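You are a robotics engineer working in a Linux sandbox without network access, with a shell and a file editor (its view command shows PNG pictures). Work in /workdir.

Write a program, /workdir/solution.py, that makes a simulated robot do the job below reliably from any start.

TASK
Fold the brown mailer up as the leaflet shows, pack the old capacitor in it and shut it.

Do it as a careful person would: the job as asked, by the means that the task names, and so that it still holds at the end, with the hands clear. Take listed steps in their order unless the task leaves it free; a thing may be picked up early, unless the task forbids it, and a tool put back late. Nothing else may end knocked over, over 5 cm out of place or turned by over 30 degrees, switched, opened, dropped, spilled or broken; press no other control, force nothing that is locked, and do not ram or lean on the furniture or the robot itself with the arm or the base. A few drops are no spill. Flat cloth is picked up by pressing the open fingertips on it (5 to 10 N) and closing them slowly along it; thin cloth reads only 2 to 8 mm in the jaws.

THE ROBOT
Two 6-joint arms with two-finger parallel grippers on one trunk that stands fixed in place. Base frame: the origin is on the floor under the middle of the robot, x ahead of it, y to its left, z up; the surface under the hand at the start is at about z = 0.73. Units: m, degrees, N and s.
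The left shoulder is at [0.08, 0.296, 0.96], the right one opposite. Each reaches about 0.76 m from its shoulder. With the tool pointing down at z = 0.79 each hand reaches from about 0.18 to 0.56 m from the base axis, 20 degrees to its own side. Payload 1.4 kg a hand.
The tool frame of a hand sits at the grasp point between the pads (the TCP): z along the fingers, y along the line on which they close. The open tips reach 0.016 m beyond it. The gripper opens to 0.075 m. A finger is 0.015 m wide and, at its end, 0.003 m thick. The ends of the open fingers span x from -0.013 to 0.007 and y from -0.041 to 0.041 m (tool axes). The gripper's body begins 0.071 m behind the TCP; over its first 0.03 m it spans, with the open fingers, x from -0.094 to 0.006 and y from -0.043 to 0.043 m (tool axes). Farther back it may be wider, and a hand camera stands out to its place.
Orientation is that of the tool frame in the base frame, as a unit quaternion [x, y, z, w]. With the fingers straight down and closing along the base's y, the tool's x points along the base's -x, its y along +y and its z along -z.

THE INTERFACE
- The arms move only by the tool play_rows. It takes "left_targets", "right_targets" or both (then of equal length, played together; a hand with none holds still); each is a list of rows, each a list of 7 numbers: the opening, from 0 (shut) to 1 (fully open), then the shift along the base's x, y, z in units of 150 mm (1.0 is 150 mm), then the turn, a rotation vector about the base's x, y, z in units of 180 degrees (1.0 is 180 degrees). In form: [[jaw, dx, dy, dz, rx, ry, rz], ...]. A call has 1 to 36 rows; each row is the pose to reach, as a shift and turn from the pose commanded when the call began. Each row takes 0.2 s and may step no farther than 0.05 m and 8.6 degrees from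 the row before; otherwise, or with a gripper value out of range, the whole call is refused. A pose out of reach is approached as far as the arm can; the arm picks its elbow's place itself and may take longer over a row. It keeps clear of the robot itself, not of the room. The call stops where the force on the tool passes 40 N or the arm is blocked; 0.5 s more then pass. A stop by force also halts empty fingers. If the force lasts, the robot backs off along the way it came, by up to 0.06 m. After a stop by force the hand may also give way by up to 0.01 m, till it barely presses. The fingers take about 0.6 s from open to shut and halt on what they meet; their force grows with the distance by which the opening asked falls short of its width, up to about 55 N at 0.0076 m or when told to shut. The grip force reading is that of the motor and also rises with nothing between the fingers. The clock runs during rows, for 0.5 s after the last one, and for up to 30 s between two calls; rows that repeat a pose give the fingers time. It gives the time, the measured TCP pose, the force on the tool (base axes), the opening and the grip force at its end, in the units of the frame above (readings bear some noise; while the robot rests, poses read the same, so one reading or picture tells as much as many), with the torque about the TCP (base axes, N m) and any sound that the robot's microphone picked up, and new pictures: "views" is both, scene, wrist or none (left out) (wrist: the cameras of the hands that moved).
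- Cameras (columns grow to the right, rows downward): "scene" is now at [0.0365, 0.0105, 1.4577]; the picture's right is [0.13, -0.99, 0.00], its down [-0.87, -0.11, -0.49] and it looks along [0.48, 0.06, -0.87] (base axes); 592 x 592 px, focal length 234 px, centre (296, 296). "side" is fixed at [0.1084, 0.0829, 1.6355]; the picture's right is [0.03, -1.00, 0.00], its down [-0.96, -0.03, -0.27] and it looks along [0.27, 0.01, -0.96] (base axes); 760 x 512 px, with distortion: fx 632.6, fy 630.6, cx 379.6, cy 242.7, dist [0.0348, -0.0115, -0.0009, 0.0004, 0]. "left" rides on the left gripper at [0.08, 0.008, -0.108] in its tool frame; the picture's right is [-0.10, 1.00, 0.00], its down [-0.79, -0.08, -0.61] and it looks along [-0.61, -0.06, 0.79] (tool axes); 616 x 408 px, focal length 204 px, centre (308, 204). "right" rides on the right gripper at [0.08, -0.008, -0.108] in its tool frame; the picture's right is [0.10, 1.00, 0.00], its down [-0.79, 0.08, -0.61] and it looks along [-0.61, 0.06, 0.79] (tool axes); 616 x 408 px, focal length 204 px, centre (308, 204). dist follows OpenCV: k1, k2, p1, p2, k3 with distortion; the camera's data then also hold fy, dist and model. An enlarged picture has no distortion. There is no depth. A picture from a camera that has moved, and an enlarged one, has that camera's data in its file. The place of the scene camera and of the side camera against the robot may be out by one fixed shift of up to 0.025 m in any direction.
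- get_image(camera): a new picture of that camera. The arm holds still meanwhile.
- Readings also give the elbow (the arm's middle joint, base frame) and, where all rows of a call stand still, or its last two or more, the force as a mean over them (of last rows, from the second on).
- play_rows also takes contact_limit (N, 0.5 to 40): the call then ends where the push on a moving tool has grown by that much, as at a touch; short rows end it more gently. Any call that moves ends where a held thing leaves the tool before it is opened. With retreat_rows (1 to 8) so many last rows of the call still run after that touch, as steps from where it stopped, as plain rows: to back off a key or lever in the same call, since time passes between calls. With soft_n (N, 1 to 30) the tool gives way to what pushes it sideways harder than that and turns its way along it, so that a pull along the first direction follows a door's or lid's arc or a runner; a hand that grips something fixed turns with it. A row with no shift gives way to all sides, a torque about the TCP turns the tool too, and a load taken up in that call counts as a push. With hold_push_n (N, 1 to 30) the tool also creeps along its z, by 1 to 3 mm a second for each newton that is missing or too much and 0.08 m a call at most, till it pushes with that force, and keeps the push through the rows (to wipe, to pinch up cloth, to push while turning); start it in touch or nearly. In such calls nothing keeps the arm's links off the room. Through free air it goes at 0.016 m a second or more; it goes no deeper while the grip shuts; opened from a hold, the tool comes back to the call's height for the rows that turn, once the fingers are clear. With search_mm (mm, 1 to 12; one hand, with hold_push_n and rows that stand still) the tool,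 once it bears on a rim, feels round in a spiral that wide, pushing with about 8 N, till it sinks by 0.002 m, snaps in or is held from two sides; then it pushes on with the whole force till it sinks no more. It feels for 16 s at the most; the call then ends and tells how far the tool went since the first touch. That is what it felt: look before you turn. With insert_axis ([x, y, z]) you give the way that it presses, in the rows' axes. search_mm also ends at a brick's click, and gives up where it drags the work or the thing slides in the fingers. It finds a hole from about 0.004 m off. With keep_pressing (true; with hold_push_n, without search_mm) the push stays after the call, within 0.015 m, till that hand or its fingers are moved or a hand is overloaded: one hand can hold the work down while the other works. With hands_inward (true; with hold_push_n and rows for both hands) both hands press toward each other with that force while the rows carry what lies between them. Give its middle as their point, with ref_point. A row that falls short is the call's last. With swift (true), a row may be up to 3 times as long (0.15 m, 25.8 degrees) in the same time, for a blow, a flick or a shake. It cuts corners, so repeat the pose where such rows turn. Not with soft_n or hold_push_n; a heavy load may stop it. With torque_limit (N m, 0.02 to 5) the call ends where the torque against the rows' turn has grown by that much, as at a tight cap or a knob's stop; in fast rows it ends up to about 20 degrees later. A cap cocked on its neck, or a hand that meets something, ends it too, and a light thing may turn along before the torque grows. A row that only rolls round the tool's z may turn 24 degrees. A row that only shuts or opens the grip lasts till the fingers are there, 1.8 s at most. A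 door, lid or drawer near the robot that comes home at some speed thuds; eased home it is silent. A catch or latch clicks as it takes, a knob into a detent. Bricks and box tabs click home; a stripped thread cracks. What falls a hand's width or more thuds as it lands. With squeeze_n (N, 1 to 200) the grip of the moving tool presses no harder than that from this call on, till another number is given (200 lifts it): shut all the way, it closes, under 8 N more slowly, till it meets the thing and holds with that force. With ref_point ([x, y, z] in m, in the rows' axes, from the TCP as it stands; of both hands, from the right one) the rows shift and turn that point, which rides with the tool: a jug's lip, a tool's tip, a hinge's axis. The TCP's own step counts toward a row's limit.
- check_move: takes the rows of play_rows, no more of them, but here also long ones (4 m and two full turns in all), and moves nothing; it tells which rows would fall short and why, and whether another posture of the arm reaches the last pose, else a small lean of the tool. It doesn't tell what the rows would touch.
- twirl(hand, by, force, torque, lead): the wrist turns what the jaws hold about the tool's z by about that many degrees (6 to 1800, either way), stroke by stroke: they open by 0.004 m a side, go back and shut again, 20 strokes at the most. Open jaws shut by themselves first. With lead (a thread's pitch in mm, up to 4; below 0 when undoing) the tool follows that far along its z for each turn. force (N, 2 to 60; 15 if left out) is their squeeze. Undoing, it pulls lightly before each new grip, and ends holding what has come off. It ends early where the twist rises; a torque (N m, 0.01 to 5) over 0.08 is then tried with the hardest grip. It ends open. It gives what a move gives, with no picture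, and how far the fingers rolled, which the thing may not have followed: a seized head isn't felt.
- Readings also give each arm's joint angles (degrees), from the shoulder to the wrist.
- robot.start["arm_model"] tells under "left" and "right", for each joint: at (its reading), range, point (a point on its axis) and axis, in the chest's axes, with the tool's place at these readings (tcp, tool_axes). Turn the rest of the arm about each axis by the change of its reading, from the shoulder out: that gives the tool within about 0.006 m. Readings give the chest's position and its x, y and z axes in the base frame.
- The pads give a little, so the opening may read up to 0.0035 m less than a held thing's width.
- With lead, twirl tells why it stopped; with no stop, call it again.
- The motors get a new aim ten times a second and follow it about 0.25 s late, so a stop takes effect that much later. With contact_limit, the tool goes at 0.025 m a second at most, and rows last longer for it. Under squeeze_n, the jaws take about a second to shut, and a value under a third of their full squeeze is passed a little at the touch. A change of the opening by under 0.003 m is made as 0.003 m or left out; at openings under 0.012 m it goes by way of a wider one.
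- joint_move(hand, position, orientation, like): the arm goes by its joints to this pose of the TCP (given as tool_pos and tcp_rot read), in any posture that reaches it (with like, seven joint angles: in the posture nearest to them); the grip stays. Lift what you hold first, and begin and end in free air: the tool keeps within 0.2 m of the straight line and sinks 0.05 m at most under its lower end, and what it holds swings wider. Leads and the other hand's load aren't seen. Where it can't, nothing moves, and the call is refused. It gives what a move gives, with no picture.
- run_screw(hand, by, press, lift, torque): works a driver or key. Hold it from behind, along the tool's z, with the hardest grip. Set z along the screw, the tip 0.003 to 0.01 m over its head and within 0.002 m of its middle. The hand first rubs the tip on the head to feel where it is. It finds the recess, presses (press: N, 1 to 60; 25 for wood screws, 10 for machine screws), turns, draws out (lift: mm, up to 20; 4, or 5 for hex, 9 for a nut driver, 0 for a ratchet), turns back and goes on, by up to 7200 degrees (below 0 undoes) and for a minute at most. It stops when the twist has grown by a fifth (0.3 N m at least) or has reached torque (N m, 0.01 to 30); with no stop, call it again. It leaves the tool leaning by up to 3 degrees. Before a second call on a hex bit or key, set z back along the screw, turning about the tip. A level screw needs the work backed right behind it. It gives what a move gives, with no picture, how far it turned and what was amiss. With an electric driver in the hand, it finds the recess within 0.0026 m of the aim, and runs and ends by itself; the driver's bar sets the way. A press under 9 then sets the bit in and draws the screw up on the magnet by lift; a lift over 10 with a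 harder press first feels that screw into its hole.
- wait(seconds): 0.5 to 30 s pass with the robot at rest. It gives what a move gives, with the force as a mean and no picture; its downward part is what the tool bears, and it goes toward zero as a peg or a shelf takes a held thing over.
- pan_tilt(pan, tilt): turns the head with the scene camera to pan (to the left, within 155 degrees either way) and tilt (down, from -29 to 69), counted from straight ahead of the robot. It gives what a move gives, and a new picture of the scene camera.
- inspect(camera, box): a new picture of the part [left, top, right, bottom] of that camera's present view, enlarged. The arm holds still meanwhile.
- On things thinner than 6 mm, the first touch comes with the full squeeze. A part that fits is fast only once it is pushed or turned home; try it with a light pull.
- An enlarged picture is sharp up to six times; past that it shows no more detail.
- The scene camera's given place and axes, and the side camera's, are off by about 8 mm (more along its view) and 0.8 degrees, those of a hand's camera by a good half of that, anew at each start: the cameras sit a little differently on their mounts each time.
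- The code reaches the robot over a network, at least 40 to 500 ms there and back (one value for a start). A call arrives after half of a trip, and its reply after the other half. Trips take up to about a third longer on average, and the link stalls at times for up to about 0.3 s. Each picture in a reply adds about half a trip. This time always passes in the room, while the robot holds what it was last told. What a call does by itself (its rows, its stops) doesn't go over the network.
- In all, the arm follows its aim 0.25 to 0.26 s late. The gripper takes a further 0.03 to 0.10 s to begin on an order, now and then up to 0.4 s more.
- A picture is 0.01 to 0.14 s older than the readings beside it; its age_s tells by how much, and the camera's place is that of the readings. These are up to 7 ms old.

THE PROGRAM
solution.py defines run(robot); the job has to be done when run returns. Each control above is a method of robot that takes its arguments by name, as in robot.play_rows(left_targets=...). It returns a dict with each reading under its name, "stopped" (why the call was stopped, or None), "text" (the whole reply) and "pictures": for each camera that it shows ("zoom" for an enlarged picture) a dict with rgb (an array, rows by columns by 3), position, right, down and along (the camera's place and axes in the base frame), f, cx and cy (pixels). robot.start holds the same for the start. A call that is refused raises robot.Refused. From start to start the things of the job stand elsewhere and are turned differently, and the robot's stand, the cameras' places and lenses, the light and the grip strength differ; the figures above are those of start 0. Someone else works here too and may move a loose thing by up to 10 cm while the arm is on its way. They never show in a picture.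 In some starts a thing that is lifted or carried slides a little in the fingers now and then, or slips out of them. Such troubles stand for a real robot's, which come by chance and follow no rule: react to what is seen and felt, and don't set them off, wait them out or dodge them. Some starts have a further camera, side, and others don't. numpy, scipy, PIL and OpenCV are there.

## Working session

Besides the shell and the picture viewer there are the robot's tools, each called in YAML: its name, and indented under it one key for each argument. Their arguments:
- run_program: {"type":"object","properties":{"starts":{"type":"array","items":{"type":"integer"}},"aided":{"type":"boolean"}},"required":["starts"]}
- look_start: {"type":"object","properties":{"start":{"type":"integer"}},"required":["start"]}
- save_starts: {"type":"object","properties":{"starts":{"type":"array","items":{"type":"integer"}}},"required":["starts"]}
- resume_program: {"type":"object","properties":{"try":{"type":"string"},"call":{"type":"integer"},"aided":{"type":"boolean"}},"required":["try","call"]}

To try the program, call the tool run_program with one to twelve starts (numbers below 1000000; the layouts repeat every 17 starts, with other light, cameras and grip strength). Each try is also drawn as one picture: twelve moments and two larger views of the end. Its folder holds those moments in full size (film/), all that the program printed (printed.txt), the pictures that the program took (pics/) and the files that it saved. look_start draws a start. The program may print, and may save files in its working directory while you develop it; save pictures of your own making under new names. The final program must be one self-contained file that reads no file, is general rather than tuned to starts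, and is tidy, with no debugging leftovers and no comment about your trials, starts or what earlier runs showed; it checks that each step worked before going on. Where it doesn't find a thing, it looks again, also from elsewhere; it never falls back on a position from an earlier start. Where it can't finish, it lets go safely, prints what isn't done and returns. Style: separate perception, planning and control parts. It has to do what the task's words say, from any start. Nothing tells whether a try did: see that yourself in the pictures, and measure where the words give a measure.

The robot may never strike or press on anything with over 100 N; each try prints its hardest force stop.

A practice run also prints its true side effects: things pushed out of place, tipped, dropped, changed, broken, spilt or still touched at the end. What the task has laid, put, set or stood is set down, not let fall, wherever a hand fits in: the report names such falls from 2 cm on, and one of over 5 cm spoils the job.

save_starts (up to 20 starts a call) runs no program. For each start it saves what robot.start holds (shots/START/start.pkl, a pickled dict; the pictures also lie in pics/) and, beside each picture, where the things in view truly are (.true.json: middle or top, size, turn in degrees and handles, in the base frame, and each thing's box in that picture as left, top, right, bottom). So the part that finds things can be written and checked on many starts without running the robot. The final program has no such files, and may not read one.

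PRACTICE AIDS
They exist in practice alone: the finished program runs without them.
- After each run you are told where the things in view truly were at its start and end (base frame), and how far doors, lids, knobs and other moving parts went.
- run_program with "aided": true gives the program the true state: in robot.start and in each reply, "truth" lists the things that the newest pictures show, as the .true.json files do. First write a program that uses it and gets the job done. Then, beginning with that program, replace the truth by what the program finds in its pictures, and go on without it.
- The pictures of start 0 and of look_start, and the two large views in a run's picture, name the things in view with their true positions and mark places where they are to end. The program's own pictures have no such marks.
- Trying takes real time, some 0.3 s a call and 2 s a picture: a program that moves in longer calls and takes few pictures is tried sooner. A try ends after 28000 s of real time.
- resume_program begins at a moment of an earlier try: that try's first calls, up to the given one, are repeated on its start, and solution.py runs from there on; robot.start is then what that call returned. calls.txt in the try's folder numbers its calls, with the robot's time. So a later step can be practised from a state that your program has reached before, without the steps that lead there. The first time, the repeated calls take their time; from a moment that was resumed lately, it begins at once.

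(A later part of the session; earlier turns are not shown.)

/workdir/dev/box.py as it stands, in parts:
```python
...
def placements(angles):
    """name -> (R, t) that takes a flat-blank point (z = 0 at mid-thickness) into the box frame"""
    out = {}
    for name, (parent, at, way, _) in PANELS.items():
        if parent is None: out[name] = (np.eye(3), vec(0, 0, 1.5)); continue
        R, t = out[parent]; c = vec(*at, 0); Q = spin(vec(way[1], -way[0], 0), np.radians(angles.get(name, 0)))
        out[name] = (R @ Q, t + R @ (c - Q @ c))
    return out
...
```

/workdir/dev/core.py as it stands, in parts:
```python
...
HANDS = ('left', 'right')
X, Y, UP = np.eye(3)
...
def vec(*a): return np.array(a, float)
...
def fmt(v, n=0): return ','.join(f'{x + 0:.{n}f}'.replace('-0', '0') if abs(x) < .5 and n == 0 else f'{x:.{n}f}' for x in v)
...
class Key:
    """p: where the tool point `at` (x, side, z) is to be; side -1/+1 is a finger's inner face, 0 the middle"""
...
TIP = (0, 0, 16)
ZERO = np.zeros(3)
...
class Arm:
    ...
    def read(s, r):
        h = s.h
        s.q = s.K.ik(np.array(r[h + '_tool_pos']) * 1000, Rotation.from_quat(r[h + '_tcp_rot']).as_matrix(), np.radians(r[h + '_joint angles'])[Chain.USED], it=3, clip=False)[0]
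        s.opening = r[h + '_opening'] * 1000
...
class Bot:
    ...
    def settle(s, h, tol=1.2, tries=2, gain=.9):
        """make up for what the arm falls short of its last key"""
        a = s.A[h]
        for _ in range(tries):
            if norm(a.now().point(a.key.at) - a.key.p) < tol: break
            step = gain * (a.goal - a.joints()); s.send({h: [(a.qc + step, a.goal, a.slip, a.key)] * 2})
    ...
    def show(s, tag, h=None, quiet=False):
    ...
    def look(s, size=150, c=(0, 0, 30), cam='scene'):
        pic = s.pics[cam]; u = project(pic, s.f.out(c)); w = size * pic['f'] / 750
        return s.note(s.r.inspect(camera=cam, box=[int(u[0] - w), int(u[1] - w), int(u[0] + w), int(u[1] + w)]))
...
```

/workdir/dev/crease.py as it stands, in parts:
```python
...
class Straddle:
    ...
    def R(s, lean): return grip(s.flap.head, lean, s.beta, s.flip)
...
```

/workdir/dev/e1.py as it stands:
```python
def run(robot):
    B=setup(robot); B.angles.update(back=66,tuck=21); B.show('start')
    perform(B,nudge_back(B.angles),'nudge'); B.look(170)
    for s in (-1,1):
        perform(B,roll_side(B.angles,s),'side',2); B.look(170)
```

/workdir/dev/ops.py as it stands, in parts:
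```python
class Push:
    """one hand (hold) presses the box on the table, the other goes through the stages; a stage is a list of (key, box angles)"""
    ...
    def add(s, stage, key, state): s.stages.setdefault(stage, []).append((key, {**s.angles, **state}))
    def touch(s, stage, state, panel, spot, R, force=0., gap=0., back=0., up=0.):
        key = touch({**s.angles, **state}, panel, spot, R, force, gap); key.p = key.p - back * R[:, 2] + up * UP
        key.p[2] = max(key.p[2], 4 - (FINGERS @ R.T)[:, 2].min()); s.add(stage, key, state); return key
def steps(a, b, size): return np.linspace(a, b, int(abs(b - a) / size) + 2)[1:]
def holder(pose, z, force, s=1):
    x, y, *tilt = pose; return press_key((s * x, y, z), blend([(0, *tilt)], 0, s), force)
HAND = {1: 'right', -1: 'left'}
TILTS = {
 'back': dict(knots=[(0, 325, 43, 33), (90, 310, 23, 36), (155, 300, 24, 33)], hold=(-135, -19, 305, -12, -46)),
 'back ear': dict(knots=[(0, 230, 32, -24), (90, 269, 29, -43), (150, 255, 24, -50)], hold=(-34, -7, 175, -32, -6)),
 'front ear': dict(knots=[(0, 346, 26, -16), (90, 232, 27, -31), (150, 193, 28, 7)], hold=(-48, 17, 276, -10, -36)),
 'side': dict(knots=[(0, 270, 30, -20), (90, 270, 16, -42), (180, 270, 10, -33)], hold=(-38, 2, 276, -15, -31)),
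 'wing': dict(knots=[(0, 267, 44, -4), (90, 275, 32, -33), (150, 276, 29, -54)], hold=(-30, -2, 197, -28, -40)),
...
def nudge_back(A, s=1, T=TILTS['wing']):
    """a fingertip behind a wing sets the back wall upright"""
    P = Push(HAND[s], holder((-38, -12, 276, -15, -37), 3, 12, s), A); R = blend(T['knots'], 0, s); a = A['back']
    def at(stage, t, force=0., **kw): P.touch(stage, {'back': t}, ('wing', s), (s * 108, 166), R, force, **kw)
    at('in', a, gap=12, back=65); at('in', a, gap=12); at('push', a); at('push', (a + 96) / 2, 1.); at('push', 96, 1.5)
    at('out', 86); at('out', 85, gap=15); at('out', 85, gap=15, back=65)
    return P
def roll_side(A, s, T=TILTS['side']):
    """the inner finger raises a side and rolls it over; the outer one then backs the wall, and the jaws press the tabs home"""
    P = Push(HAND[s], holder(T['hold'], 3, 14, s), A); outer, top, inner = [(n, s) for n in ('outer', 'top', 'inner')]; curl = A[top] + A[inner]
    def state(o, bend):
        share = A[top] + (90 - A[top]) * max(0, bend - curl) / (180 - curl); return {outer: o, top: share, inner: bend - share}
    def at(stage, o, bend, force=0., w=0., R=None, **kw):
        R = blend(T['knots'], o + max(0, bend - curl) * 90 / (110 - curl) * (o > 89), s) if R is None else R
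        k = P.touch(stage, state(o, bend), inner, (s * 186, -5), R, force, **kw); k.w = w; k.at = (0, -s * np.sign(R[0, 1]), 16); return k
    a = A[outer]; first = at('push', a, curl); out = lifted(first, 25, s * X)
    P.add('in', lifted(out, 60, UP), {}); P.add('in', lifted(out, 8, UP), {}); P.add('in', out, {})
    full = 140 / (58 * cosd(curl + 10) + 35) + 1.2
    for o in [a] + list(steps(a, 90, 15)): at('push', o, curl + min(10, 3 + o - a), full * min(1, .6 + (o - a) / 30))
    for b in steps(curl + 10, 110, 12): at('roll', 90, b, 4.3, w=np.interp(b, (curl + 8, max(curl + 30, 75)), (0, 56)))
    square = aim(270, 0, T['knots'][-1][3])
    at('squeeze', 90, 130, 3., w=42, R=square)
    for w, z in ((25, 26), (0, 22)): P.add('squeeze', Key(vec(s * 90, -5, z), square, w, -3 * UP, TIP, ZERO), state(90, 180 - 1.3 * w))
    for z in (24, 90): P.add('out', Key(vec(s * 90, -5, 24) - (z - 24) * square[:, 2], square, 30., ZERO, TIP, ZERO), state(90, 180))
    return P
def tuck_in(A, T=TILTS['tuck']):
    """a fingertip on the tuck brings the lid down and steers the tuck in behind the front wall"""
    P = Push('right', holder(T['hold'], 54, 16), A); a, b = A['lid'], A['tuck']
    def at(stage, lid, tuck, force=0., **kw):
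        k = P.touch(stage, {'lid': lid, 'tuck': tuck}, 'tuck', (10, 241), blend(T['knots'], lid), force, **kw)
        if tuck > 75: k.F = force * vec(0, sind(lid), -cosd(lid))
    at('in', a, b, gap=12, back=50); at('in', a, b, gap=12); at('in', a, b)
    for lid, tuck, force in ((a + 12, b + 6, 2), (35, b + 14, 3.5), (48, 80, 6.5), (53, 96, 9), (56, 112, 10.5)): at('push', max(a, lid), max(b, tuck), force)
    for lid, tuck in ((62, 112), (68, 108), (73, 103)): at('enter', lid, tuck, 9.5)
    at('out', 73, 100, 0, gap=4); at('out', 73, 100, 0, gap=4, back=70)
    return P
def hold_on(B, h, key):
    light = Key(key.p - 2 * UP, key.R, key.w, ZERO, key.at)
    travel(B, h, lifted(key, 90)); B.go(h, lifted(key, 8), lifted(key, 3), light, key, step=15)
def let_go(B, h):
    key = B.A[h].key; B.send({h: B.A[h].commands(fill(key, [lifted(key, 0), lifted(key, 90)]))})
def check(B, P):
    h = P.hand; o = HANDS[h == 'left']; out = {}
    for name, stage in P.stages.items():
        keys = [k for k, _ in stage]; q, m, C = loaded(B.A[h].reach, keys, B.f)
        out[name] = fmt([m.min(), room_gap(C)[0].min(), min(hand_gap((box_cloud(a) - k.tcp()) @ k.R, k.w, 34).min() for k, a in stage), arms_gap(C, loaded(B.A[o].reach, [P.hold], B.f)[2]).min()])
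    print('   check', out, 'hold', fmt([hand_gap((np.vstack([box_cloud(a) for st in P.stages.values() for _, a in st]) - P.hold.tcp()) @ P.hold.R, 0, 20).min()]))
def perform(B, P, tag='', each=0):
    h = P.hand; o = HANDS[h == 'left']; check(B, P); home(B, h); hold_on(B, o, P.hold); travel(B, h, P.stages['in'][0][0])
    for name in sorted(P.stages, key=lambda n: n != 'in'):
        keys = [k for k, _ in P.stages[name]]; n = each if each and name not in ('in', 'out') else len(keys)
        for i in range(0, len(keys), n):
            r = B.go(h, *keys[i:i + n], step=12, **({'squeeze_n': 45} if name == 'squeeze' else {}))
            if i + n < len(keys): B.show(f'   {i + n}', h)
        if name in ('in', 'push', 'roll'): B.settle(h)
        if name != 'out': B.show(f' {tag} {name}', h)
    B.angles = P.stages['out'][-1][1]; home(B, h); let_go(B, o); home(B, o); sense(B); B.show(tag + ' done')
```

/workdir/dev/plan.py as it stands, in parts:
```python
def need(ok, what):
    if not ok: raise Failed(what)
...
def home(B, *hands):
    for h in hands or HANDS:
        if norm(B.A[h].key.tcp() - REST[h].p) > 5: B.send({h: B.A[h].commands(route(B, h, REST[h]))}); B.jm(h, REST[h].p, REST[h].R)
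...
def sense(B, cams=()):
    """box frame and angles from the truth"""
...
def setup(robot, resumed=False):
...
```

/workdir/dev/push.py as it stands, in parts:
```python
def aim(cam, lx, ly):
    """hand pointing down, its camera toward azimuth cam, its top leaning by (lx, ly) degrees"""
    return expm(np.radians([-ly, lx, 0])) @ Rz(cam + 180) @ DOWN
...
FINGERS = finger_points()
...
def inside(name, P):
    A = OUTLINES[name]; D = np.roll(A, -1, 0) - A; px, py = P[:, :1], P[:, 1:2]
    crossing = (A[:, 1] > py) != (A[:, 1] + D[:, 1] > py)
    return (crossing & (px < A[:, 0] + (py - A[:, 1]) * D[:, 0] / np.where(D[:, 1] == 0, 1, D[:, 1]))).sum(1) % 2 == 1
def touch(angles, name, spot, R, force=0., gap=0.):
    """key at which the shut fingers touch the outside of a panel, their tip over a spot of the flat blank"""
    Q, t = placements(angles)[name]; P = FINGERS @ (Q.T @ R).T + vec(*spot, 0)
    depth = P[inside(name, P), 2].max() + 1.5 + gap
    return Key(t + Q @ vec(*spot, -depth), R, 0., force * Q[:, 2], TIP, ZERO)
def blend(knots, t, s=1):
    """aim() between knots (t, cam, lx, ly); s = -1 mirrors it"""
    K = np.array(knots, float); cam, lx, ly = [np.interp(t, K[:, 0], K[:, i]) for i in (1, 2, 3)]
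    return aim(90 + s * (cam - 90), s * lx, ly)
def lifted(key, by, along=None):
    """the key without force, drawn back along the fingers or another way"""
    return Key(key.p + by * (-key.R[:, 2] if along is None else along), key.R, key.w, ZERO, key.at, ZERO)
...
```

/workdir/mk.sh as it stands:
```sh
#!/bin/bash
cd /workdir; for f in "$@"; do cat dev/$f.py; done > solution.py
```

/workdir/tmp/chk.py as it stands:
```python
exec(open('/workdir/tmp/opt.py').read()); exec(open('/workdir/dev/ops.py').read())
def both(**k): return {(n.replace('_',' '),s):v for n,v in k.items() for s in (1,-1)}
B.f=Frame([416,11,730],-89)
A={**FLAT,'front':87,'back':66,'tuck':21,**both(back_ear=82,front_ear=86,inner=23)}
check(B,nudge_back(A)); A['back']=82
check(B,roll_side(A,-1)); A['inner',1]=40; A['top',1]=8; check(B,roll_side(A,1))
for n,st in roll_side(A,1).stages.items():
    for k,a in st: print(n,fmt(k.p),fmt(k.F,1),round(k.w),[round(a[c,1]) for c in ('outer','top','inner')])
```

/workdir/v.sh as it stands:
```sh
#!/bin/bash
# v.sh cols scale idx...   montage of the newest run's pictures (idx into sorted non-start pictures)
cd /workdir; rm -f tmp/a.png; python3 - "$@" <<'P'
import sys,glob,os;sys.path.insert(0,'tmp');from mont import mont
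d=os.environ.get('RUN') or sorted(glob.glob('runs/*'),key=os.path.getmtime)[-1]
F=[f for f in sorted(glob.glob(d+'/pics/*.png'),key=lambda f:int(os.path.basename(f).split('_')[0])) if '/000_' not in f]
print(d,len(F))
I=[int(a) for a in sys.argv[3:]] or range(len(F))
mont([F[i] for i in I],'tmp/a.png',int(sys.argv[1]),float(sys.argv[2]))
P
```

resume_program:
  try: "048_start12"
  call: 241
  aided: true

```text
start 12: the program ran to its end; ended at 682 s after 79 calls; force stops 0; side effects: none; picture: runs/049_start12/film.png
truly, at the start (base frame, m): brown mailer middle [0.408, -0.046, 0.731], turned -96.0 degrees; old capacitor middle [0.505, -0.298, 0.746], turned -76.0 degrees; brown mailer inside top [0.412, -0.046, 0.733], turned -96.0 degrees; brown mailer left front ear middle [0.343, 0.076, 0.731], turned to -0.0 degrees (shut 90.0, open 0.0); brown mailer left outer wall middle [0.421, 0.073, 0.731], turned to -0.0 degrees (shut 90.0, open 0.0); brown mailer front wall middle [0.329, -0.037, 0.731], turned to 0.0 degrees (shut 90.0, open 0.0); brown mailer left wall top middle [0.424, 0.101, 0.731], turned to 0.0 degrees (shut 90.0, open 0.0); brown mailer left inner wall middle [0.427, 0.129, 0.731], turned to 0.0 degrees (shut 90.0, open 0.0); brown mailer left back ear middle [0.498, 0.059, 0.731], turned to 0.0 degrees (shut 90.0, open 0.0); brown mailer right inner wall middle [0.389, -0.221, 0.731], turned to 0.0 degrees (shut 90.0, open 0.0); brown mailer right front ear middle [0.318, -0.15, 0.731], turned to -0.0 degrees (shut 90.0, open 0.0); brown mailer right wall top middle [0.392, -0.193, 0.731], turned to 0.0 degrees (shut 90.0, open 0.0); brown mailer back wall middle [0.487, -0.054, 0.731], turned to -0.0 degrees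 (shut 90.0, open 0.0); brown mailer right outer wall middle [0.395, -0.164, 0.731], turned to -0.0 degrees (shut 90.0, open 0.0); brown mailer right back ear middle [0.473, -0.167, 0.731], turned to 0.0 degrees (shut 90.0, open 0.0); brown mailer left lid wing middle [0.577, 0.037, 0.731], turned to 0.0 degrees (shut 90.0, open 0.0)
truly, at the end (base frame, m): brown mailer middle [0.415, 0.01, 0.731], turned -88.0 degrees; old capacitor middle [0.33, -0.373, 0.746], turned 0.0 degrees; brown mailer inside top [0.419, 0.011, 0.733], turned -88.0 degrees; brown mailer left inner wall middle [0.412, 0.122, 0.791], turned to 71.1 degrees (shut 90.0, open 0.0); brown mailer left wall top middle [0.411, 0.14, 0.772], turned to 22.6 degrees (shut 90.0, open 0.0); brown mailer right inner wall middle [0.42, -0.158, 0.75], turned to 40.0 degrees (shut 90.0, open 0.0); brown mailer left lid wing middle [0.481, 0.113, 0.835], turned to 0.0 degrees (shut 90.0, open 0.0); brown mailer left front ear middle [0.379, 0.101, 0.758], turned to 85.4 degrees (shut 90.0, open 0.0); brown mailer left outer wall middle [0.412, 0.121, 0.75], turned to 46.4 degrees (shut 90.0, open 0.0); brown mailer right wall top middle [0.419, -0.137, 0.732], turned to 6.1 degrees (shut 90.0, open 0.0); brown mailer right lid wing middle [0.486, -0.088, 0.835], turned to 1.5 degrees (shut 90.0, open 0.0); brown mailer right front ear middle [0.384, -0.081, 0.758], turned to 87.2 degrees (shut 90.0, open 0.0); brown mailer left back ear middle [0.447, 0.105, 0.759], turned to 81.0 degrees (shut 90.0, open 0.0); brown mailer right outer wall middle [0.418, -0.108, 0.732], turned to 0.0 degrees (shut 90.0, open 0.0); brown mailer right back ear middle [0.452, -0.081, 0.759], turned to 82.9 degrees (shut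 90.0, open 0.0); brown mailer tuck flap middle [0.485, 0.012, 0.907], turned to 21.3 degrees (shut 90.0, open 0.0)
truly, parts that move: brown mailer left front ear turns from 90 (shut) to 0 (open) degrees: -0 at the start, -0 to 96.7 on the way, 85.4 at the end; brown mailer left outer wall turns from 90 (shut) to 0 (open) degrees: -0 at the start, -0 to 90.6 on the way, 46.4 at the end; brown mailer front wall turns from 90 (shut) to 0 (open) degrees: 0 at the start, 0 to 92.6 on the way, 83 at the end; brown mailer left wall top turns from 90 (shut) to 0 (open) degrees: 0 at the start, 0 to 42.8 on the way, 22.6 at the end; brown mailer left inner wall turns from 90 (shut) to 0 (open) degrees: 0 at the start, 0 to 132.7 on the way, 71.1 at the end; brown mailer left back ear turns from 90 (shut) to 0 (open) degrees: 0 at the start, 0 to 89.9 on the way, 81 at the end; brown mailer right inner wall turns from 90 (shut) to 0 (open) degrees: 0 at the start, 0 to 43.1 on the way, 40 at the end; brown mailer right front ear turns from 90 (shut) to 0 (open) degrees: -0 at the start, -0 to 91 on the way, 87.2 at the end
unseen ['back wall', 'lid', 'tuck flap']
start | fw=87 lbe=81 lfe=85 liw=23 rbe=83 rfe=87 riw=40 rwt=8 @550
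   check {'in': '1,124,11,197', 'push': '7,129,2,156', 'out': '12,144,6,165'} hold -2
 nudge in p 108,127,89 e 0,-1,-2 F -1,0,-1 | bw=67 fw=80 tf=21 @567
 nudge push p 109,50,113 e 1,0,0 F -1,-2,-1 | bw=93 l=6 rlw=7 @570
nudge done | bw=83 l=1 rlw=2 @584
   check {'push': '37,59,7,91', 'in': '38,59,21,238', 'roll': '40,84,15,71', 'squeeze': '40,62,-3,48', 'out': '47,64,11,57'} hold 11
 side in p -218,-6,6 e 0,-1,-2 F 1,0,-1 |  @599
   2 p -194,-8,7 e -3,-3,0 F 3,2,-3 | liw=25 @601
   4 p -157,-5,65 e 8,0,6 F 2,1,-1 | liw=42 low=26 lwt=10 @603
   6 p -116,-6,91 e 8,-1,4 F 1,0,-1 | liw=41 low=56 @605
 side push p -75,-3,93 e 4,2,2 F 1,2,-3 | bw=81 lbe=88 lfe=88 liw=37 low=85 lwt=8 @609
   2 p -57,-8,85 e 9,-3,1 F 1,0,-4 w 30 | liw=48 low=90 lwt=12 @610
   4 p -51,-11,68 e 6,-6,-3 F -1,0,-3 w 56 | liw=72 low=87 lwt=14 @611
   6 p -60,-13,49 e -7,-8,-9 F 0,1,-5 w 56 | lbe=87 lfe=86 liw=108 low=78 lwt=11 @612
 side roll p -58,-12,44 e -4,-7,-7 F 1,3,-6 w 56 | lfe=97 liw=110 low=84 @616
   2 p -82,-10,28 e 8,-5,2 F 0,4,-10 w 25 | fw=83 lbe=90 lfe=90 liw=133 low=90 lwt=16 @618
 side squeeze p -88,-10,27 e 2,-5,5 F 1,5,-12 w 12 | liw=127 lwt=43 @619
side done | lbe=81 lfe=85 liw=71 low=51 lwt=22 @633
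   check {'push': '41,73,9,77', 'in': '39,73,24,227', 'roll': '40,85,17,72', 'squeeze': '38,62,-3,48', 'out': '48,64,11,57'} hold -6
 side in p 207,-6,20 e -1,-1,-1 F -1,1,-1 | liw=80 low=47 @648
   2 p 176,-8,25 e -4,-3,2 F -1,0,1 | riw=43 row=2 @650
   4 p 131,-7,75 e -17,-2,8 F -1,1,-1 | riw=40 row=0 @652
   6 p 97,-13,85 e -12,-8,-1 F 0,1,-1 |  @653
 side push p 66,-8,77 e 1,-3,-6 F 1,-1,2 |  @658
   2 p 64,-24,51 e 6,-19,-20 F 0,0,-1 w 56 |  @659
   4 p 74,-29,32 e 20,-24,-25 F 0,0,-2 w 56 |  @660
 side roll p 54,-5,51 e 1,0,0 F 1,-1,3 w 56 |  @664
   2 p 97,-18,15 e 7,-13,-11 F 0,2,-5 w 25 |  @666
 side squeeze p 93,-18,13 e 3,-13,-9 F 0,2,-4 w 2 | rfe=91 @667
side done | liw=71 rfe=87 @681
```

```bash
cd /workdir
RUN=runs/049_start12 ./v.sh 2 1 -3 -1; ls runs/049_start12/pics | grep png; grep -n " 58[3-5]\.[0-9] s" runs/049_start12/calls.txt
```

```text
runs/049_start12 9
294_left.png
295_right.png
296_scene.png
312_scene.png
313_zoom.png
342_scene.png
343_zoom.png
371_scene.png
372_zoom.png
261:261 583.9 s wait
262:262 584.3 s get_image
263:263 584.7 s inspect
```

```bash
cd /workdir && python3 - <<'E'
s=open('dev/push.py').read()
s=s.replace('''def touch(angles, name, spot, R, force=0., gap=0.):
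    """key at which the shut fingers touch the outside of a panel, their tip over a spot of the flat blank"""
    Q, t = placements(angles)[name]; P = FINGERS @ (Q.T @ R).T + vec(*spot, 0)
    depth = P[inside(name, P), 2].max() + 1.5 + gap
    return Key(t + Q @ vec(*spot, -depth), R, 0., force * Q[:, 2], TIP, ZERO)''','''def touch(angles, name, spot, R, force=0., gap=0., face=1):
    """key at which the shut fingers touch the outside (face -1: the inside) of a panel, their tip over a spot of the flat blank"""
    Q, t = placements(angles)[name]; P = FINGERS @ (Q.T @ R).T + vec(*spot, 0)
    depth = (face * P[inside(name, P), 2]).max() + 1.5 + gap
    return Key(t + Q @ vec(*spot, -face * depth), R, 0., face * force * Q[:, 2], TIP, ZERO)''')
open('dev/push.py','w').write(s)
s=open('dev/ops.py').read()
a=s.index("def roll_side("); b=s.index("def tuck_in(")
s=s[:a]+'''def side_hold(s): return holder(TILTS['side']['hold'], 3, 18, s)
def side_tilt(t, s): return blend(TILTS['side']['knots'], t, s)
def flatten_side(A, s):
    """a fingertip presses a steep curl down again"""
    P = Push(HAND[s], side_hold(s), A); top, inner = ('top', s), ('inner', s); R = aim(270, 0, -20); a = A[inner]
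    def at(stage, t, force=0., **kw): P.touch(stage, {top: A[top] * t / a, inner: t}, inner, (s * 190, -5), R, force, face=-1, **kw)
    at('in', a, gap=8, back=60); at('in', a, gap=8)
    for t in [a] + list(steps(a, 0, 12)): at('push', t, 4 * (a - t) / a)
    at('out', 12, 1.); at('out', 25); at('out', 25, gap=8, back=60)
    return P
def raise_side(A, s):
    """a fingertip under the curl stands the outer wall up"""
    P = Push(HAND[s], side_hold(s), A); outer, top, inner = [(n, s) for n in ('outer', 'top', 'inner')]; a = A[outer]
    def at(stage, o, force=0., r=36, **kw):
        return P.touch(stage, {outer: o, top: A[top] + 2.5 * force, inner: A[inner] + 5 * force}, inner, (s * (151 + r), -5), side_tilt(o, s), force, **kw)
    out = lifted(at('push', a), 25, s * X)
    P.add('in', lifted(out, 60, UP), {}); P.add('in', lifted(out, 8, UP), {}); P.add('in', out, {})
    at('push', a + 2, 1.5); at('push', a + 8, 2.6, 34)
    for o in steps(a + 8, 92, 15): at('push', o, 2.4, 32)
    for o in (75, 60): at('out', o, (o - 48) / 25, 32)
    at('out', 48, 0, 32, gap=10); at('out', 48, 0, 32, gap=10, back=50)
    return P
def roll_side(A, s):
    """the inner finger folds the narrow wall top, wipes the inner wall down, and the jaws bring its tabs to the slots"""
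    P = Push(HAND[s], side_hold(s), A); outer, top, inner = [(n, s) for n in ('outer', 'top', 'inner')]; a = A[outer]
    def at(stage, o, t, force=0., **kw):
        state = {outer: o, top: t, inner: A[inner] + min(20, 2 * force)}; R = side_tilt(o + t - A[top], s)
        k = P.touch(stage, state, inner, (s * 160, -5), R, force, **kw); k.w = 36.; k.at = (0, -s * np.sign(R[0, 1]), 16)
        k.F = k.F + .25 * (force > 3) * force * s * placements({**A, **state})[inner][0][:, 0]; return k
    at('in', a, A[top], gap=10, back=50); at('in', a, A[top], gap=10); at('in', a, A[top], gap=2)
    for o in steps(a, 91, 15): at('push', o, A[top] + 2, 2 * (o - a) / (91 - a))
    for t, force in ((6, 4), (10, 7), (16, 10), (35, 10), (60, 10), (88, 10)): k = at('top', 91, A[top] + t * (1 - A[top] / 88), force)
    square = side_tilt(180, s)
    def jaws(stage, x, z, w, force, bend): P.add(stage, Key(vec(s * x, -5, z), square, w, -force * UP, k.at, ZERO), {outer: 90, top: 90, inner: bend})
    jaws('wipe', 77, 42, 26, 8, 60); jaws('wipe', 78, 30, 22, 3, 70); jaws('wipe', 78, 22, 20, 0, 75)
    for _ in range(4): jaws('squeeze', 90, 22, 0, 0, 90)
    for z in (24, 90): P.add('out', Key(vec(s * 90, -5, 24) - (z - 24) * square[:, 2], square, 30., ZERO, TIP, ZERO), {outer: 90, top: 90, inner: 90})
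    return P
'''+s[b:]
s=s.replace("holder((-38, -12, 276, -15, -37), 3, 12, s)","holder((-38, 0, 276, -15, -31), 3, 12, s)")
s=s.replace("{'squeeze_n': 45}","{'squeeze_n': 12}")
s=s.replace("def perform(B, P, tag='', each=0):\n    h = P.hand; o = HANDS[h == 'left']; check(B, P); home(B, h); hold_on(B, o, P.hold);","def perform(B, P, tag='', each=0, held=False, keep=False):\n    h = P.hand; o = HANDS[h == 'left']; check(B, P)\n    if not held: home(B, h); hold_on(B, o, P.hold)\n   ")
s=s.replace("B.angles = P.stages['out'][-1][1]; home(B, h); let_go(B, o); home(B, o); sense(B); B.show(tag + ' done')","B.angles = P.stages['out'][-1][1]\n    if not keep: home(B, h); let_go(B, o); home(B, o)\n    sense(B); B.show(tag + ' done')")
s=s.replace("if name in ('in', 'push', 'roll'): B.settle(h)","if name in ('in', 'push'): B.settle(h)")
s=s.replace("'side': dict(knots=[(0, 270, 30, -20), (90, 270, 16, -42), (180, 270, 10, -33)]","'side': dict(knots=[(0, 270, 32, -20), (90, 270, 22, -33), (180, 270, 0, -33)]")
open('dev/ops.py','w').write(s)
open('dev/e1.py','w').write('''def run(robot):
    B=setup(robot); B.angles.update(back=83,tuck=21); B.show('start')
    for s in (1,-1):
        steep=B.angles['top',s]+B.angles['inner',s]>30
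        if steep: perform(B,flatten_side(B.angles,s),'flat',keep=True)
        perform(B,raise_side(B.angles,s),'raise',0,steep,True); need(B.angles['outer',s]>35,'raise')
        perform(B,roll_side(B.angles,s),'roll',1,True); B.look(170)
''')
s=open('tmp/chk.py').read()
s=s[:s.index("check(B,nudge")]+'''A['back']=82; check(B,nudge_back({**A,'back':66})); check(B,flatten_side({**A,('inner',1):40},1)); check(B,raise_side(A,-1)); A['outer',1]=48; check(B,roll_side(A,1))
for n,st in roll_side(A,1).stages.items():
    for k,a in st: print(n,fmt(k.p),fmt(k.F,1),round(k.w),[round(a[c,1]) for c in ('outer','top','inner')])
'''
open('tmp/chk.py','w').write(s)
E
./mk.sh core box plan crease push acts ops e1; python3 tmp/chk.py
```

```text
   check {'in': '1,124,11,181', 'push': '6,129,2,148', 'out': '12,144,6,154'} hold 0Traceback (most recent call last):
  File "/workdir/tmp/chk.py", line 5, in <module>
    A['back']=82; check(B,nudge_back({**A,'back':66})); check(B,flatten_side({**A,('inner',1):40},1)); check(B,raise_side(A,-1)); A['outer',1]=48; check(B,roll_side(A,1))
                                                                ~~~~~~~~~~~~^^^^^^^^^^^^^^^^^^^^^^^^
  File "<string>", line 58, in flatten_side
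  File "<string>", line 57, in at
TypeError: Push.touch() got an unexpected keyword argument 'face'. Did you mean 'force'?
```

View /workdir/runs/049_start12/pics/343_zoom.png

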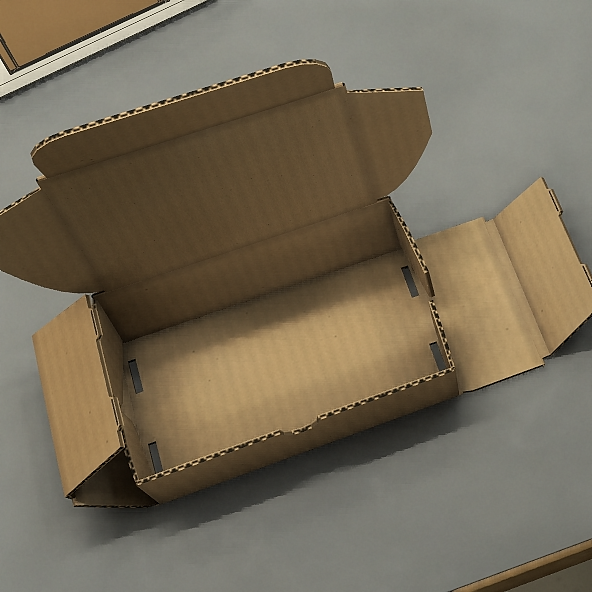

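```bash
cd /workdir && sed -i 's/def touch(s, stage, state, panel, spot, R, force=0., gap=0., back=0., up=0.):/def touch(s, stage, state, panel, spot, R, force=0., gap=0., back=0., up=0., face=1):/; s/key = touch({\*\*s.angles, \*\*state}, panel, spot, R, force, gap);/key = touch({**s.angles, **state}, panel, spot, R, force, gap, face);/' dev/ops.py && ./mk.sh core box plan crease push acts ops e1; python3 tmp/chk.py
```

```text
   check {'in': '1,124,11,181', 'push': '6,129,2,148', 'out': '12,144,6,154'} hold 0
   check {'in': '58,107,18,141', 'push': '38,77,15,146', 'out': '40,84,14,151'} hold 11
   check {'push': '37,57,7,90', 'in': '35,57,21,238', 'out': '39,112,8,122'} hold 11
   check {'in': '39,81,3,179', 'push': '42,93,9,123', 'top': '30,91,18,67', 'wipe': '36,62,5,55', 'squeeze': '49,62,-3,57', 'out': '48,64,11,57'} hold 11
in 175,-27,86 0.0,0.0,0.0 36 [48, 0, 23]
in 154,-5,46 0.0,0.0,0.0 36 [48, 0, 23]
in 146,-5,49 0.0,0.0,0.0 36 [48, 0, 23]
push 125,-5,62 -0.7,0.0,0.0 36 [62, 2, 24]
push 109,-5,68 -1.3,0.0,-0.3 36 [77, 2, 26]
push 92,-5,70 -1.7,0.0,-1.0 36 [91, 2, 27]
top 91,-5,70 -3.8,0.0,-1.7 36 [91, 6, 31]
top 88,-5,69 -6.0,0.0,-4.0 36 [91, 10, 37]
top 85,-5,68 -7.2,0.0,-7.4 36 [91, 16, 43]
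top 81,-5,64 -4.4,0.0,-9.3 36 [91, 35, 43]
top 76,-5,59 -0.0,0.0,-10.3 36 [91, 60, 43]
top 75,-5,51 4.8,0.0,-9.1 36 [91, 88, 43]
wipe 77,-5,42 -0.0,-0.0,-8.0 26 [90, 90, 60]
wipe 78,-5,30 -0.0,-0.0,-3.0 22 [90, 90, 70]
wipe 78,-5,22 0.0,0.0,0.0 20 [90, 90, 75]
squeeze 90,-5,22 0.0,0.0,0.0 0 [90, 90, 90]
squeeze 90,-5,22 0.0,0.0,0.0 0 [90, 90, 90]
squeeze 90,-5,22 0.0,0.0,0.0 0 [90, 90, 90]
squeeze 90,-5,22 0.0,0.0,0.0 0 [90, 90, 90]
out 90,-5,24 0.0,0.0,0.0 30 [90, 90, 90]
out 90,-41,79 0.0,0.0,0.0 30 [90, 90, 90]
```

```bash
cd /workdir && sed -i 's/\[inner\]\[0\]\[:, 0\]; return k/[inner][0][:, 0]; k.F[0] = s * min(s * k.F[0], -.1 * force); return k/' dev/ops.py && ./mk.sh core box plan crease push acts ops e1
```

```text
(no output)
```

resume_program:
  try: "049_start12"
  call: 262
  aided: true

```text
start 12: the program ran to its end; ended at 742 s after 99 calls; force stops 0; side effects: none; picture: runs/050_start12/film.png
truly, at the start (base frame, m): brown mailer middle [0.408, -0.046, 0.731], turned -96.0 degrees; old capacitor middle [0.505, -0.298, 0.746], turned -76.0 degrees; brown mailer inside top [0.412, -0.046, 0.733], turned -96.0 degrees; brown mailer left front ear middle [0.343, 0.076, 0.731], turned to -0.0 degrees (shut 90.0, open 0.0); brown mailer left outer wall middle [0.421, 0.073, 0.731], turned to -0.0 degrees (shut 90.0, open 0.0); brown mailer front wall middle [0.329, -0.037, 0.731], turned to 0.0 degrees (shut 90.0, open 0.0); brown mailer left wall top middle [0.424, 0.101, 0.731], turned to 0.0 degrees (shut 90.0, open 0.0); brown mailer left inner wall middle [0.427, 0.129, 0.731], turned to 0.0 degrees (shut 90.0, open 0.0); brown mailer left back ear middle [0.498, 0.059, 0.731], turned to 0.0 degrees (shut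 90.0, open 0.0); brown mailer right inner wall middle [0.389, -0.221, 0.731], turned to 0.0 degrees (shut 90.0, open 0.0); brown mailer right front ear middle [0.318, -0.15, 0.731], turned to -0.0 degrees (shut 90.0, open 0.0); brown mailer right wall top middle [0.392, -0.193, 0.731], turned to 0.0 degrees (shut 90.0, open 0.0); brown mailer back wall middle [0.487, -0.054, 0.731], turned to -0.0 degrees (shut 90.0, open 0.0); brown mailer right outer wall middle [0.395, -0.164, 0.731], turned to -0.0 degrees (shut 90.0, open 0.0); brown mailer right back ear middle [0.473, -0.167, 0.731], turned to 0.0 degrees (shut 90.0, open 0.0); brown mailer left lid wing middle [0.577, 0.037, 0.731], turned to 0.0 degrees (shut 90.0, open 0.0)
truly, at the end (base frame, m): brown mailer middle [0.415, 0.011, 0.731], turned -89.0 degrees; old capacitor middle [0.33, -0.373, 0.746], turned 0.0 degrees; brown mailer inside top [0.419, 0.011, 0.733], turned -89.0 degrees; brown mailer left wall top middle [0.412, 0.135, 0.776], turned to 36.5 degrees (shut 90.0, open 0.0); brown mailer left inner wall middle [0.413, 0.112, 0.79], turned to 65.4 degrees (shut 90.0, open 0.0); brown mailer right inner wall middle [0.418, -0.132, 0.769], turned to 86.1 degrees (shut 90.0, open 0.0); brown mailer left lid wing middle [0.481, 0.113, 0.835], turned to 0.0 degrees (shut 90.0, open 0.0); brown mailer left front ear middle [0.378, 0.102, 0.759], turned to 85.4 degrees (shut 90.0, open 0.0); brown mailer left outer wall middle [0.412, 0.12, 0.752], turned to 53.0 degrees (shut 90.0, open 0.0); brown mailer right wall top middle [0.418, -0.135, 0.744], turned to 7.4 degrees (shut 90.0, open 0.0); brown mailer right lid wing middle [0.485, -0.088, 0.835], turned to 1.4 degrees (shut 90.0, open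 0.0); brown mailer right front ear middle [0.382, -0.081, 0.759], turned to 87.2 degrees (shut 90.0, open 0.0); brown mailer left back ear middle [0.447, 0.105, 0.759], turned to 81.1 degrees (shut 90.0, open 0.0); brown mailer right outer wall middle [0.417, -0.107, 0.737], turned to 12.4 degrees (shut 90.0, open 0.0); brown mailer right back ear middle [0.451, -0.081, 0.759], turned to 83.0 degrees (shut 90.0, open 0.0); brown mailer tuck flap middle [0.484, 0.012, 0.907], turned to 21.3 degrees (shut 90.0, open 0.0)
truly, parts that move: brown mailer left front ear turns from 90 (shut) to 0 (open) degrees: -0 at the start, -0 to 108.5 on the way, 85.4 at the end; brown mailer left outer wall turns from 90 (shut) to 0 (open) degrees: -0 at the start, -0 to 93.2 on the way, 53 at the end; brown mailer front wall turns from 90 (shut) to 0 (open) degrees: 0 at the start, 0 to 87.4 on the way, 81.6 at the end; brown mailer left wall top turns from 90 (shut) to 0 (open) degrees: 0 at the start, 0 to 69.9 on the way, 36.5 at the end; brown mailer left inner wall turns from 90 (shut) to 0 (open) degrees: 0 at the start, 0 to 116.2 on the way, 65.4 at the end; brown mailer left back ear turns from 90 (shut) to 0 (open) degrees: 0 at the start, 0 to 106.5 on the way, 81.1 at the end; brown mailer right inner wall turns from 90 (shut) to 0 (open) degrees: 0 at the start, 0 to 154.2 on the way, 86.1 at the end; brown mailer right front ear turns from 90 (shut) to 0 (open) degrees: -0 at the start, -0 to 90.7 on the way, 87.2 at the end
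4
   1 p 86,-5,73 e -2,0,4 F -4,1,-5 w 36 | riw=69 row=44 @645
   2 p 77,-4,72 e -9,1,4 F -5,0,-6 w 36 | riw=80 row=49 rwt=21 @646
   3 p 74,-9,64 e -10,-4,-4 F -4,-1,-6 w 36 | riw=101 row=41 @647
   4 p 89,-23,41 e 9,-18,-23 F -2,-2,-4 w 36 | fw=82 rfe=73 riw=118 row=14 rwt=18 @648
   5 p 93,-29,32 e 17,-24,-26 F -1,-1,-5 w 36 | rfe=67 row=7 rwt=16 @649
 roll top p 95,-33,24 e 20,-28,-27 F -1,-1,-3 w 36 | fw=79 riw=122 row=4 @650
   1 p 94,-32,21 e 17,-27,-21 F 0,0,-4 w 26 | rfe=75 riw=137 @652
   2 p 92,-27,15 e 14,-22,-15 F -1,2,-3 w 22 | fw=81 rfe=78 riw=150 @653
 roll wipe p 87,-17,15 e 9,-12,-7 F -1,1,-2 w 19 | riw=154 row=8 @655
   1 p 92,-12,18 e 2,-7,-4 F 0,0,1 w 2 | rfe=90 riw=96 row=12 rwt=7 @656
   2 p 92,-12,18 e 2,-7,-4 F 0,0,1 w 3 | riw=86 @657
   3 p 92,-12,18 e 2,-7,-4 F 0,0,1 w 3 |  @658
 roll squeeze p 92,-12,18 e 2,-7,-4 F 0,0,1 w 3 |  @659
roll done | rfe=87 @674
   check {'push': '37,57,7,90', 'in': '36,57,21,238', 'out': '39,112,8,122'} hold 10
 raise in p -217,-5,7 e 0,0,0 F 0,0,0 |  @687
 raise push p -69,-5,86 e 3,0,0 F 0,0,-1 | bw=81 lbe=90 lfe=90 liw=39 low=90 lwt=8 @694
raise done | lfe=85 liw=24 low=48 lwt=1 @699
   check {'in': '36,83,3,178', 'push': '39,93,10,123', 'top': '36,91,17,67', 'wipe': '38,62,5,55', 'squeeze': '49,62,-3,57', 'out': '47,64,11,57'} hold 11
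 roll in p -144,-5,51 e 0,0,1 F 0,0,1 w 36 | lbe=81 @705
   1 p -125,-5,62 e 0,0,0 F 2,1,-2 w 36 | low=63 @706
   2 p -108,-5,67 e 1,0,0 F 2,1,-3 w 36 | lbe=86 low=78 @707
 roll push p -91,-5,70 e 1,0,0 F 1,0,0 w 36 | lbe=90 lfe=90 liw=26 low=90 lwt=4 @711
   1 p -88,-6,71 e 2,-1,2 F 4,1,-4 w 36 | lfe=92 liw=30 lwt=7 @712
   2 p -79,-6,70 e 8,-1,1 F 5,1,-6 w 36 | lbe=105 lfe=107 liw=39 low=93 lwt=11 @713
   3 p -75,-6,68 e 10,-1,0 F 5,0,-7 w 36 | lbe=106 lfe=108 liw=48 lwt=18 @714
   4 p -70,-6,62 e 10,-1,-2 F 1,-2,-7 w 36 | lwt=38 @715
   5 p -71,-14,48 e 6,-9,-11 F -2,-1,-6 w 36 | lbe=88 lfe=89 liw=56 low=86 lwt=70 @716
 roll top p -70,-19,38 e 5,-14,-14 F -2,-1,-4 w 36 | liw=75 low=88 @718
   1 p -73,-20,29 e 4,-15,-13 F -2,0,-4 w 27 | liw=88 lwt=67 @719
   2 p -73,-18,23 e 5,-13,-7 F -1,3,-5 w 23 | liw=93 @720
 roll wipe p -77,-16,20 e 1,-11,-2 F 0,4,-5 w 19 | liw=101 lwt=64 @721
   1 p -85,-16,19 e 5,-11,-3 F 0,2,-1 w 12 | lbe=90 liw=111 low=90 @723
   2 p -87,-15,19 e 3,-10,-3 F 0,2,0 w 9 | liw=116 @724
   3 p -87,-15,19 e 3,-10,-3 F 0,2,0 w 9 |  @725
 roll squeeze p -87,-15,19 e 3,-10,-3 F 0,2,0 w 9 |  @726
roll done | lbe=81 lfe=85 liw=65 low=53 lwt=36 @741
```

```bash
cd /workdir
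head -16 runs/050_start12/printed.txt | cut -c1-200; grep -n " \(699\|72[0-7]\)\.[0-9] s" runs/050_start12/calls.txt; grep -n -i "click" runs/050_start12/printed.txt
```

```text
unseen ['front wall', 'back wall', 'lid']
start | lbe=81 lfe=85 liw=23 rbe=83 rfe=87 riw=40 rwt=8 tf=21 @588
   check {'in': '59,111,18,137', 'push': '38,77,13,142', 'out': '40,86,12,150'} hold 14
 flat in p 167,-3,41 e -1,2,1 F 0,0,-1 | bw=83 fw=80 @603
 flat push p 192,-11,2 e 2,-6,-4 F 0,0,-3 | riw=-0 rwt=0 @607
flat done | riw=14 rwt=4 @611
   check {'push': '38,57,6,92', 'in': '36,57,24,239', 'out': '41,110,7,124'} hold 10
 raise in p 218,-6,6 e 0,-1,-2 F 0,0,0 |  @618
 raise push p 75,-4,86 e 0,1,-2 F 1,0,1 | riw=23 row=14 @626
raise done |  @631
   check {'in': '40,85,3,174', 'push': '42,94,11,121', 'top': '36,90,17,69', 'wipe': '36,62,5,55', 'squeeze': '49,62,-3,57', 'out': '48,64,11,57'} hold 10
 roll in p 140,-2,55 e -1,3,3 F 0,0,1 w 36 | riw=27 row=18 rwt=8 @638
   1 p 124,-5,62 e 0,0,-1 F -1,0,0 w 36 | riw=33 row=25 rwt=10 @639
   2 p 111,-5,67 e 3,0,-1 F -3,1,-2 w 36 | riw=46 row=30 rwt=14 @640
 roll push p 91,-5,71 e 1,0,1 F -3,0,-1 w 36 | riw=67 row=40 rwt=18 @644
   1 p 86,-5,73 e -2,0,4 F -4,1,-5 w 36 | riw=69 row=44 @645
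331:331 699.2 s get_image
347:347 720.4 s play_rows
348:348 721.4 s play_rows
349:349 722.9 s play_rows
350:350 723.9 s play_rows
351:351 724.9 s play_rows
352:352 725.9 s play_rows
```

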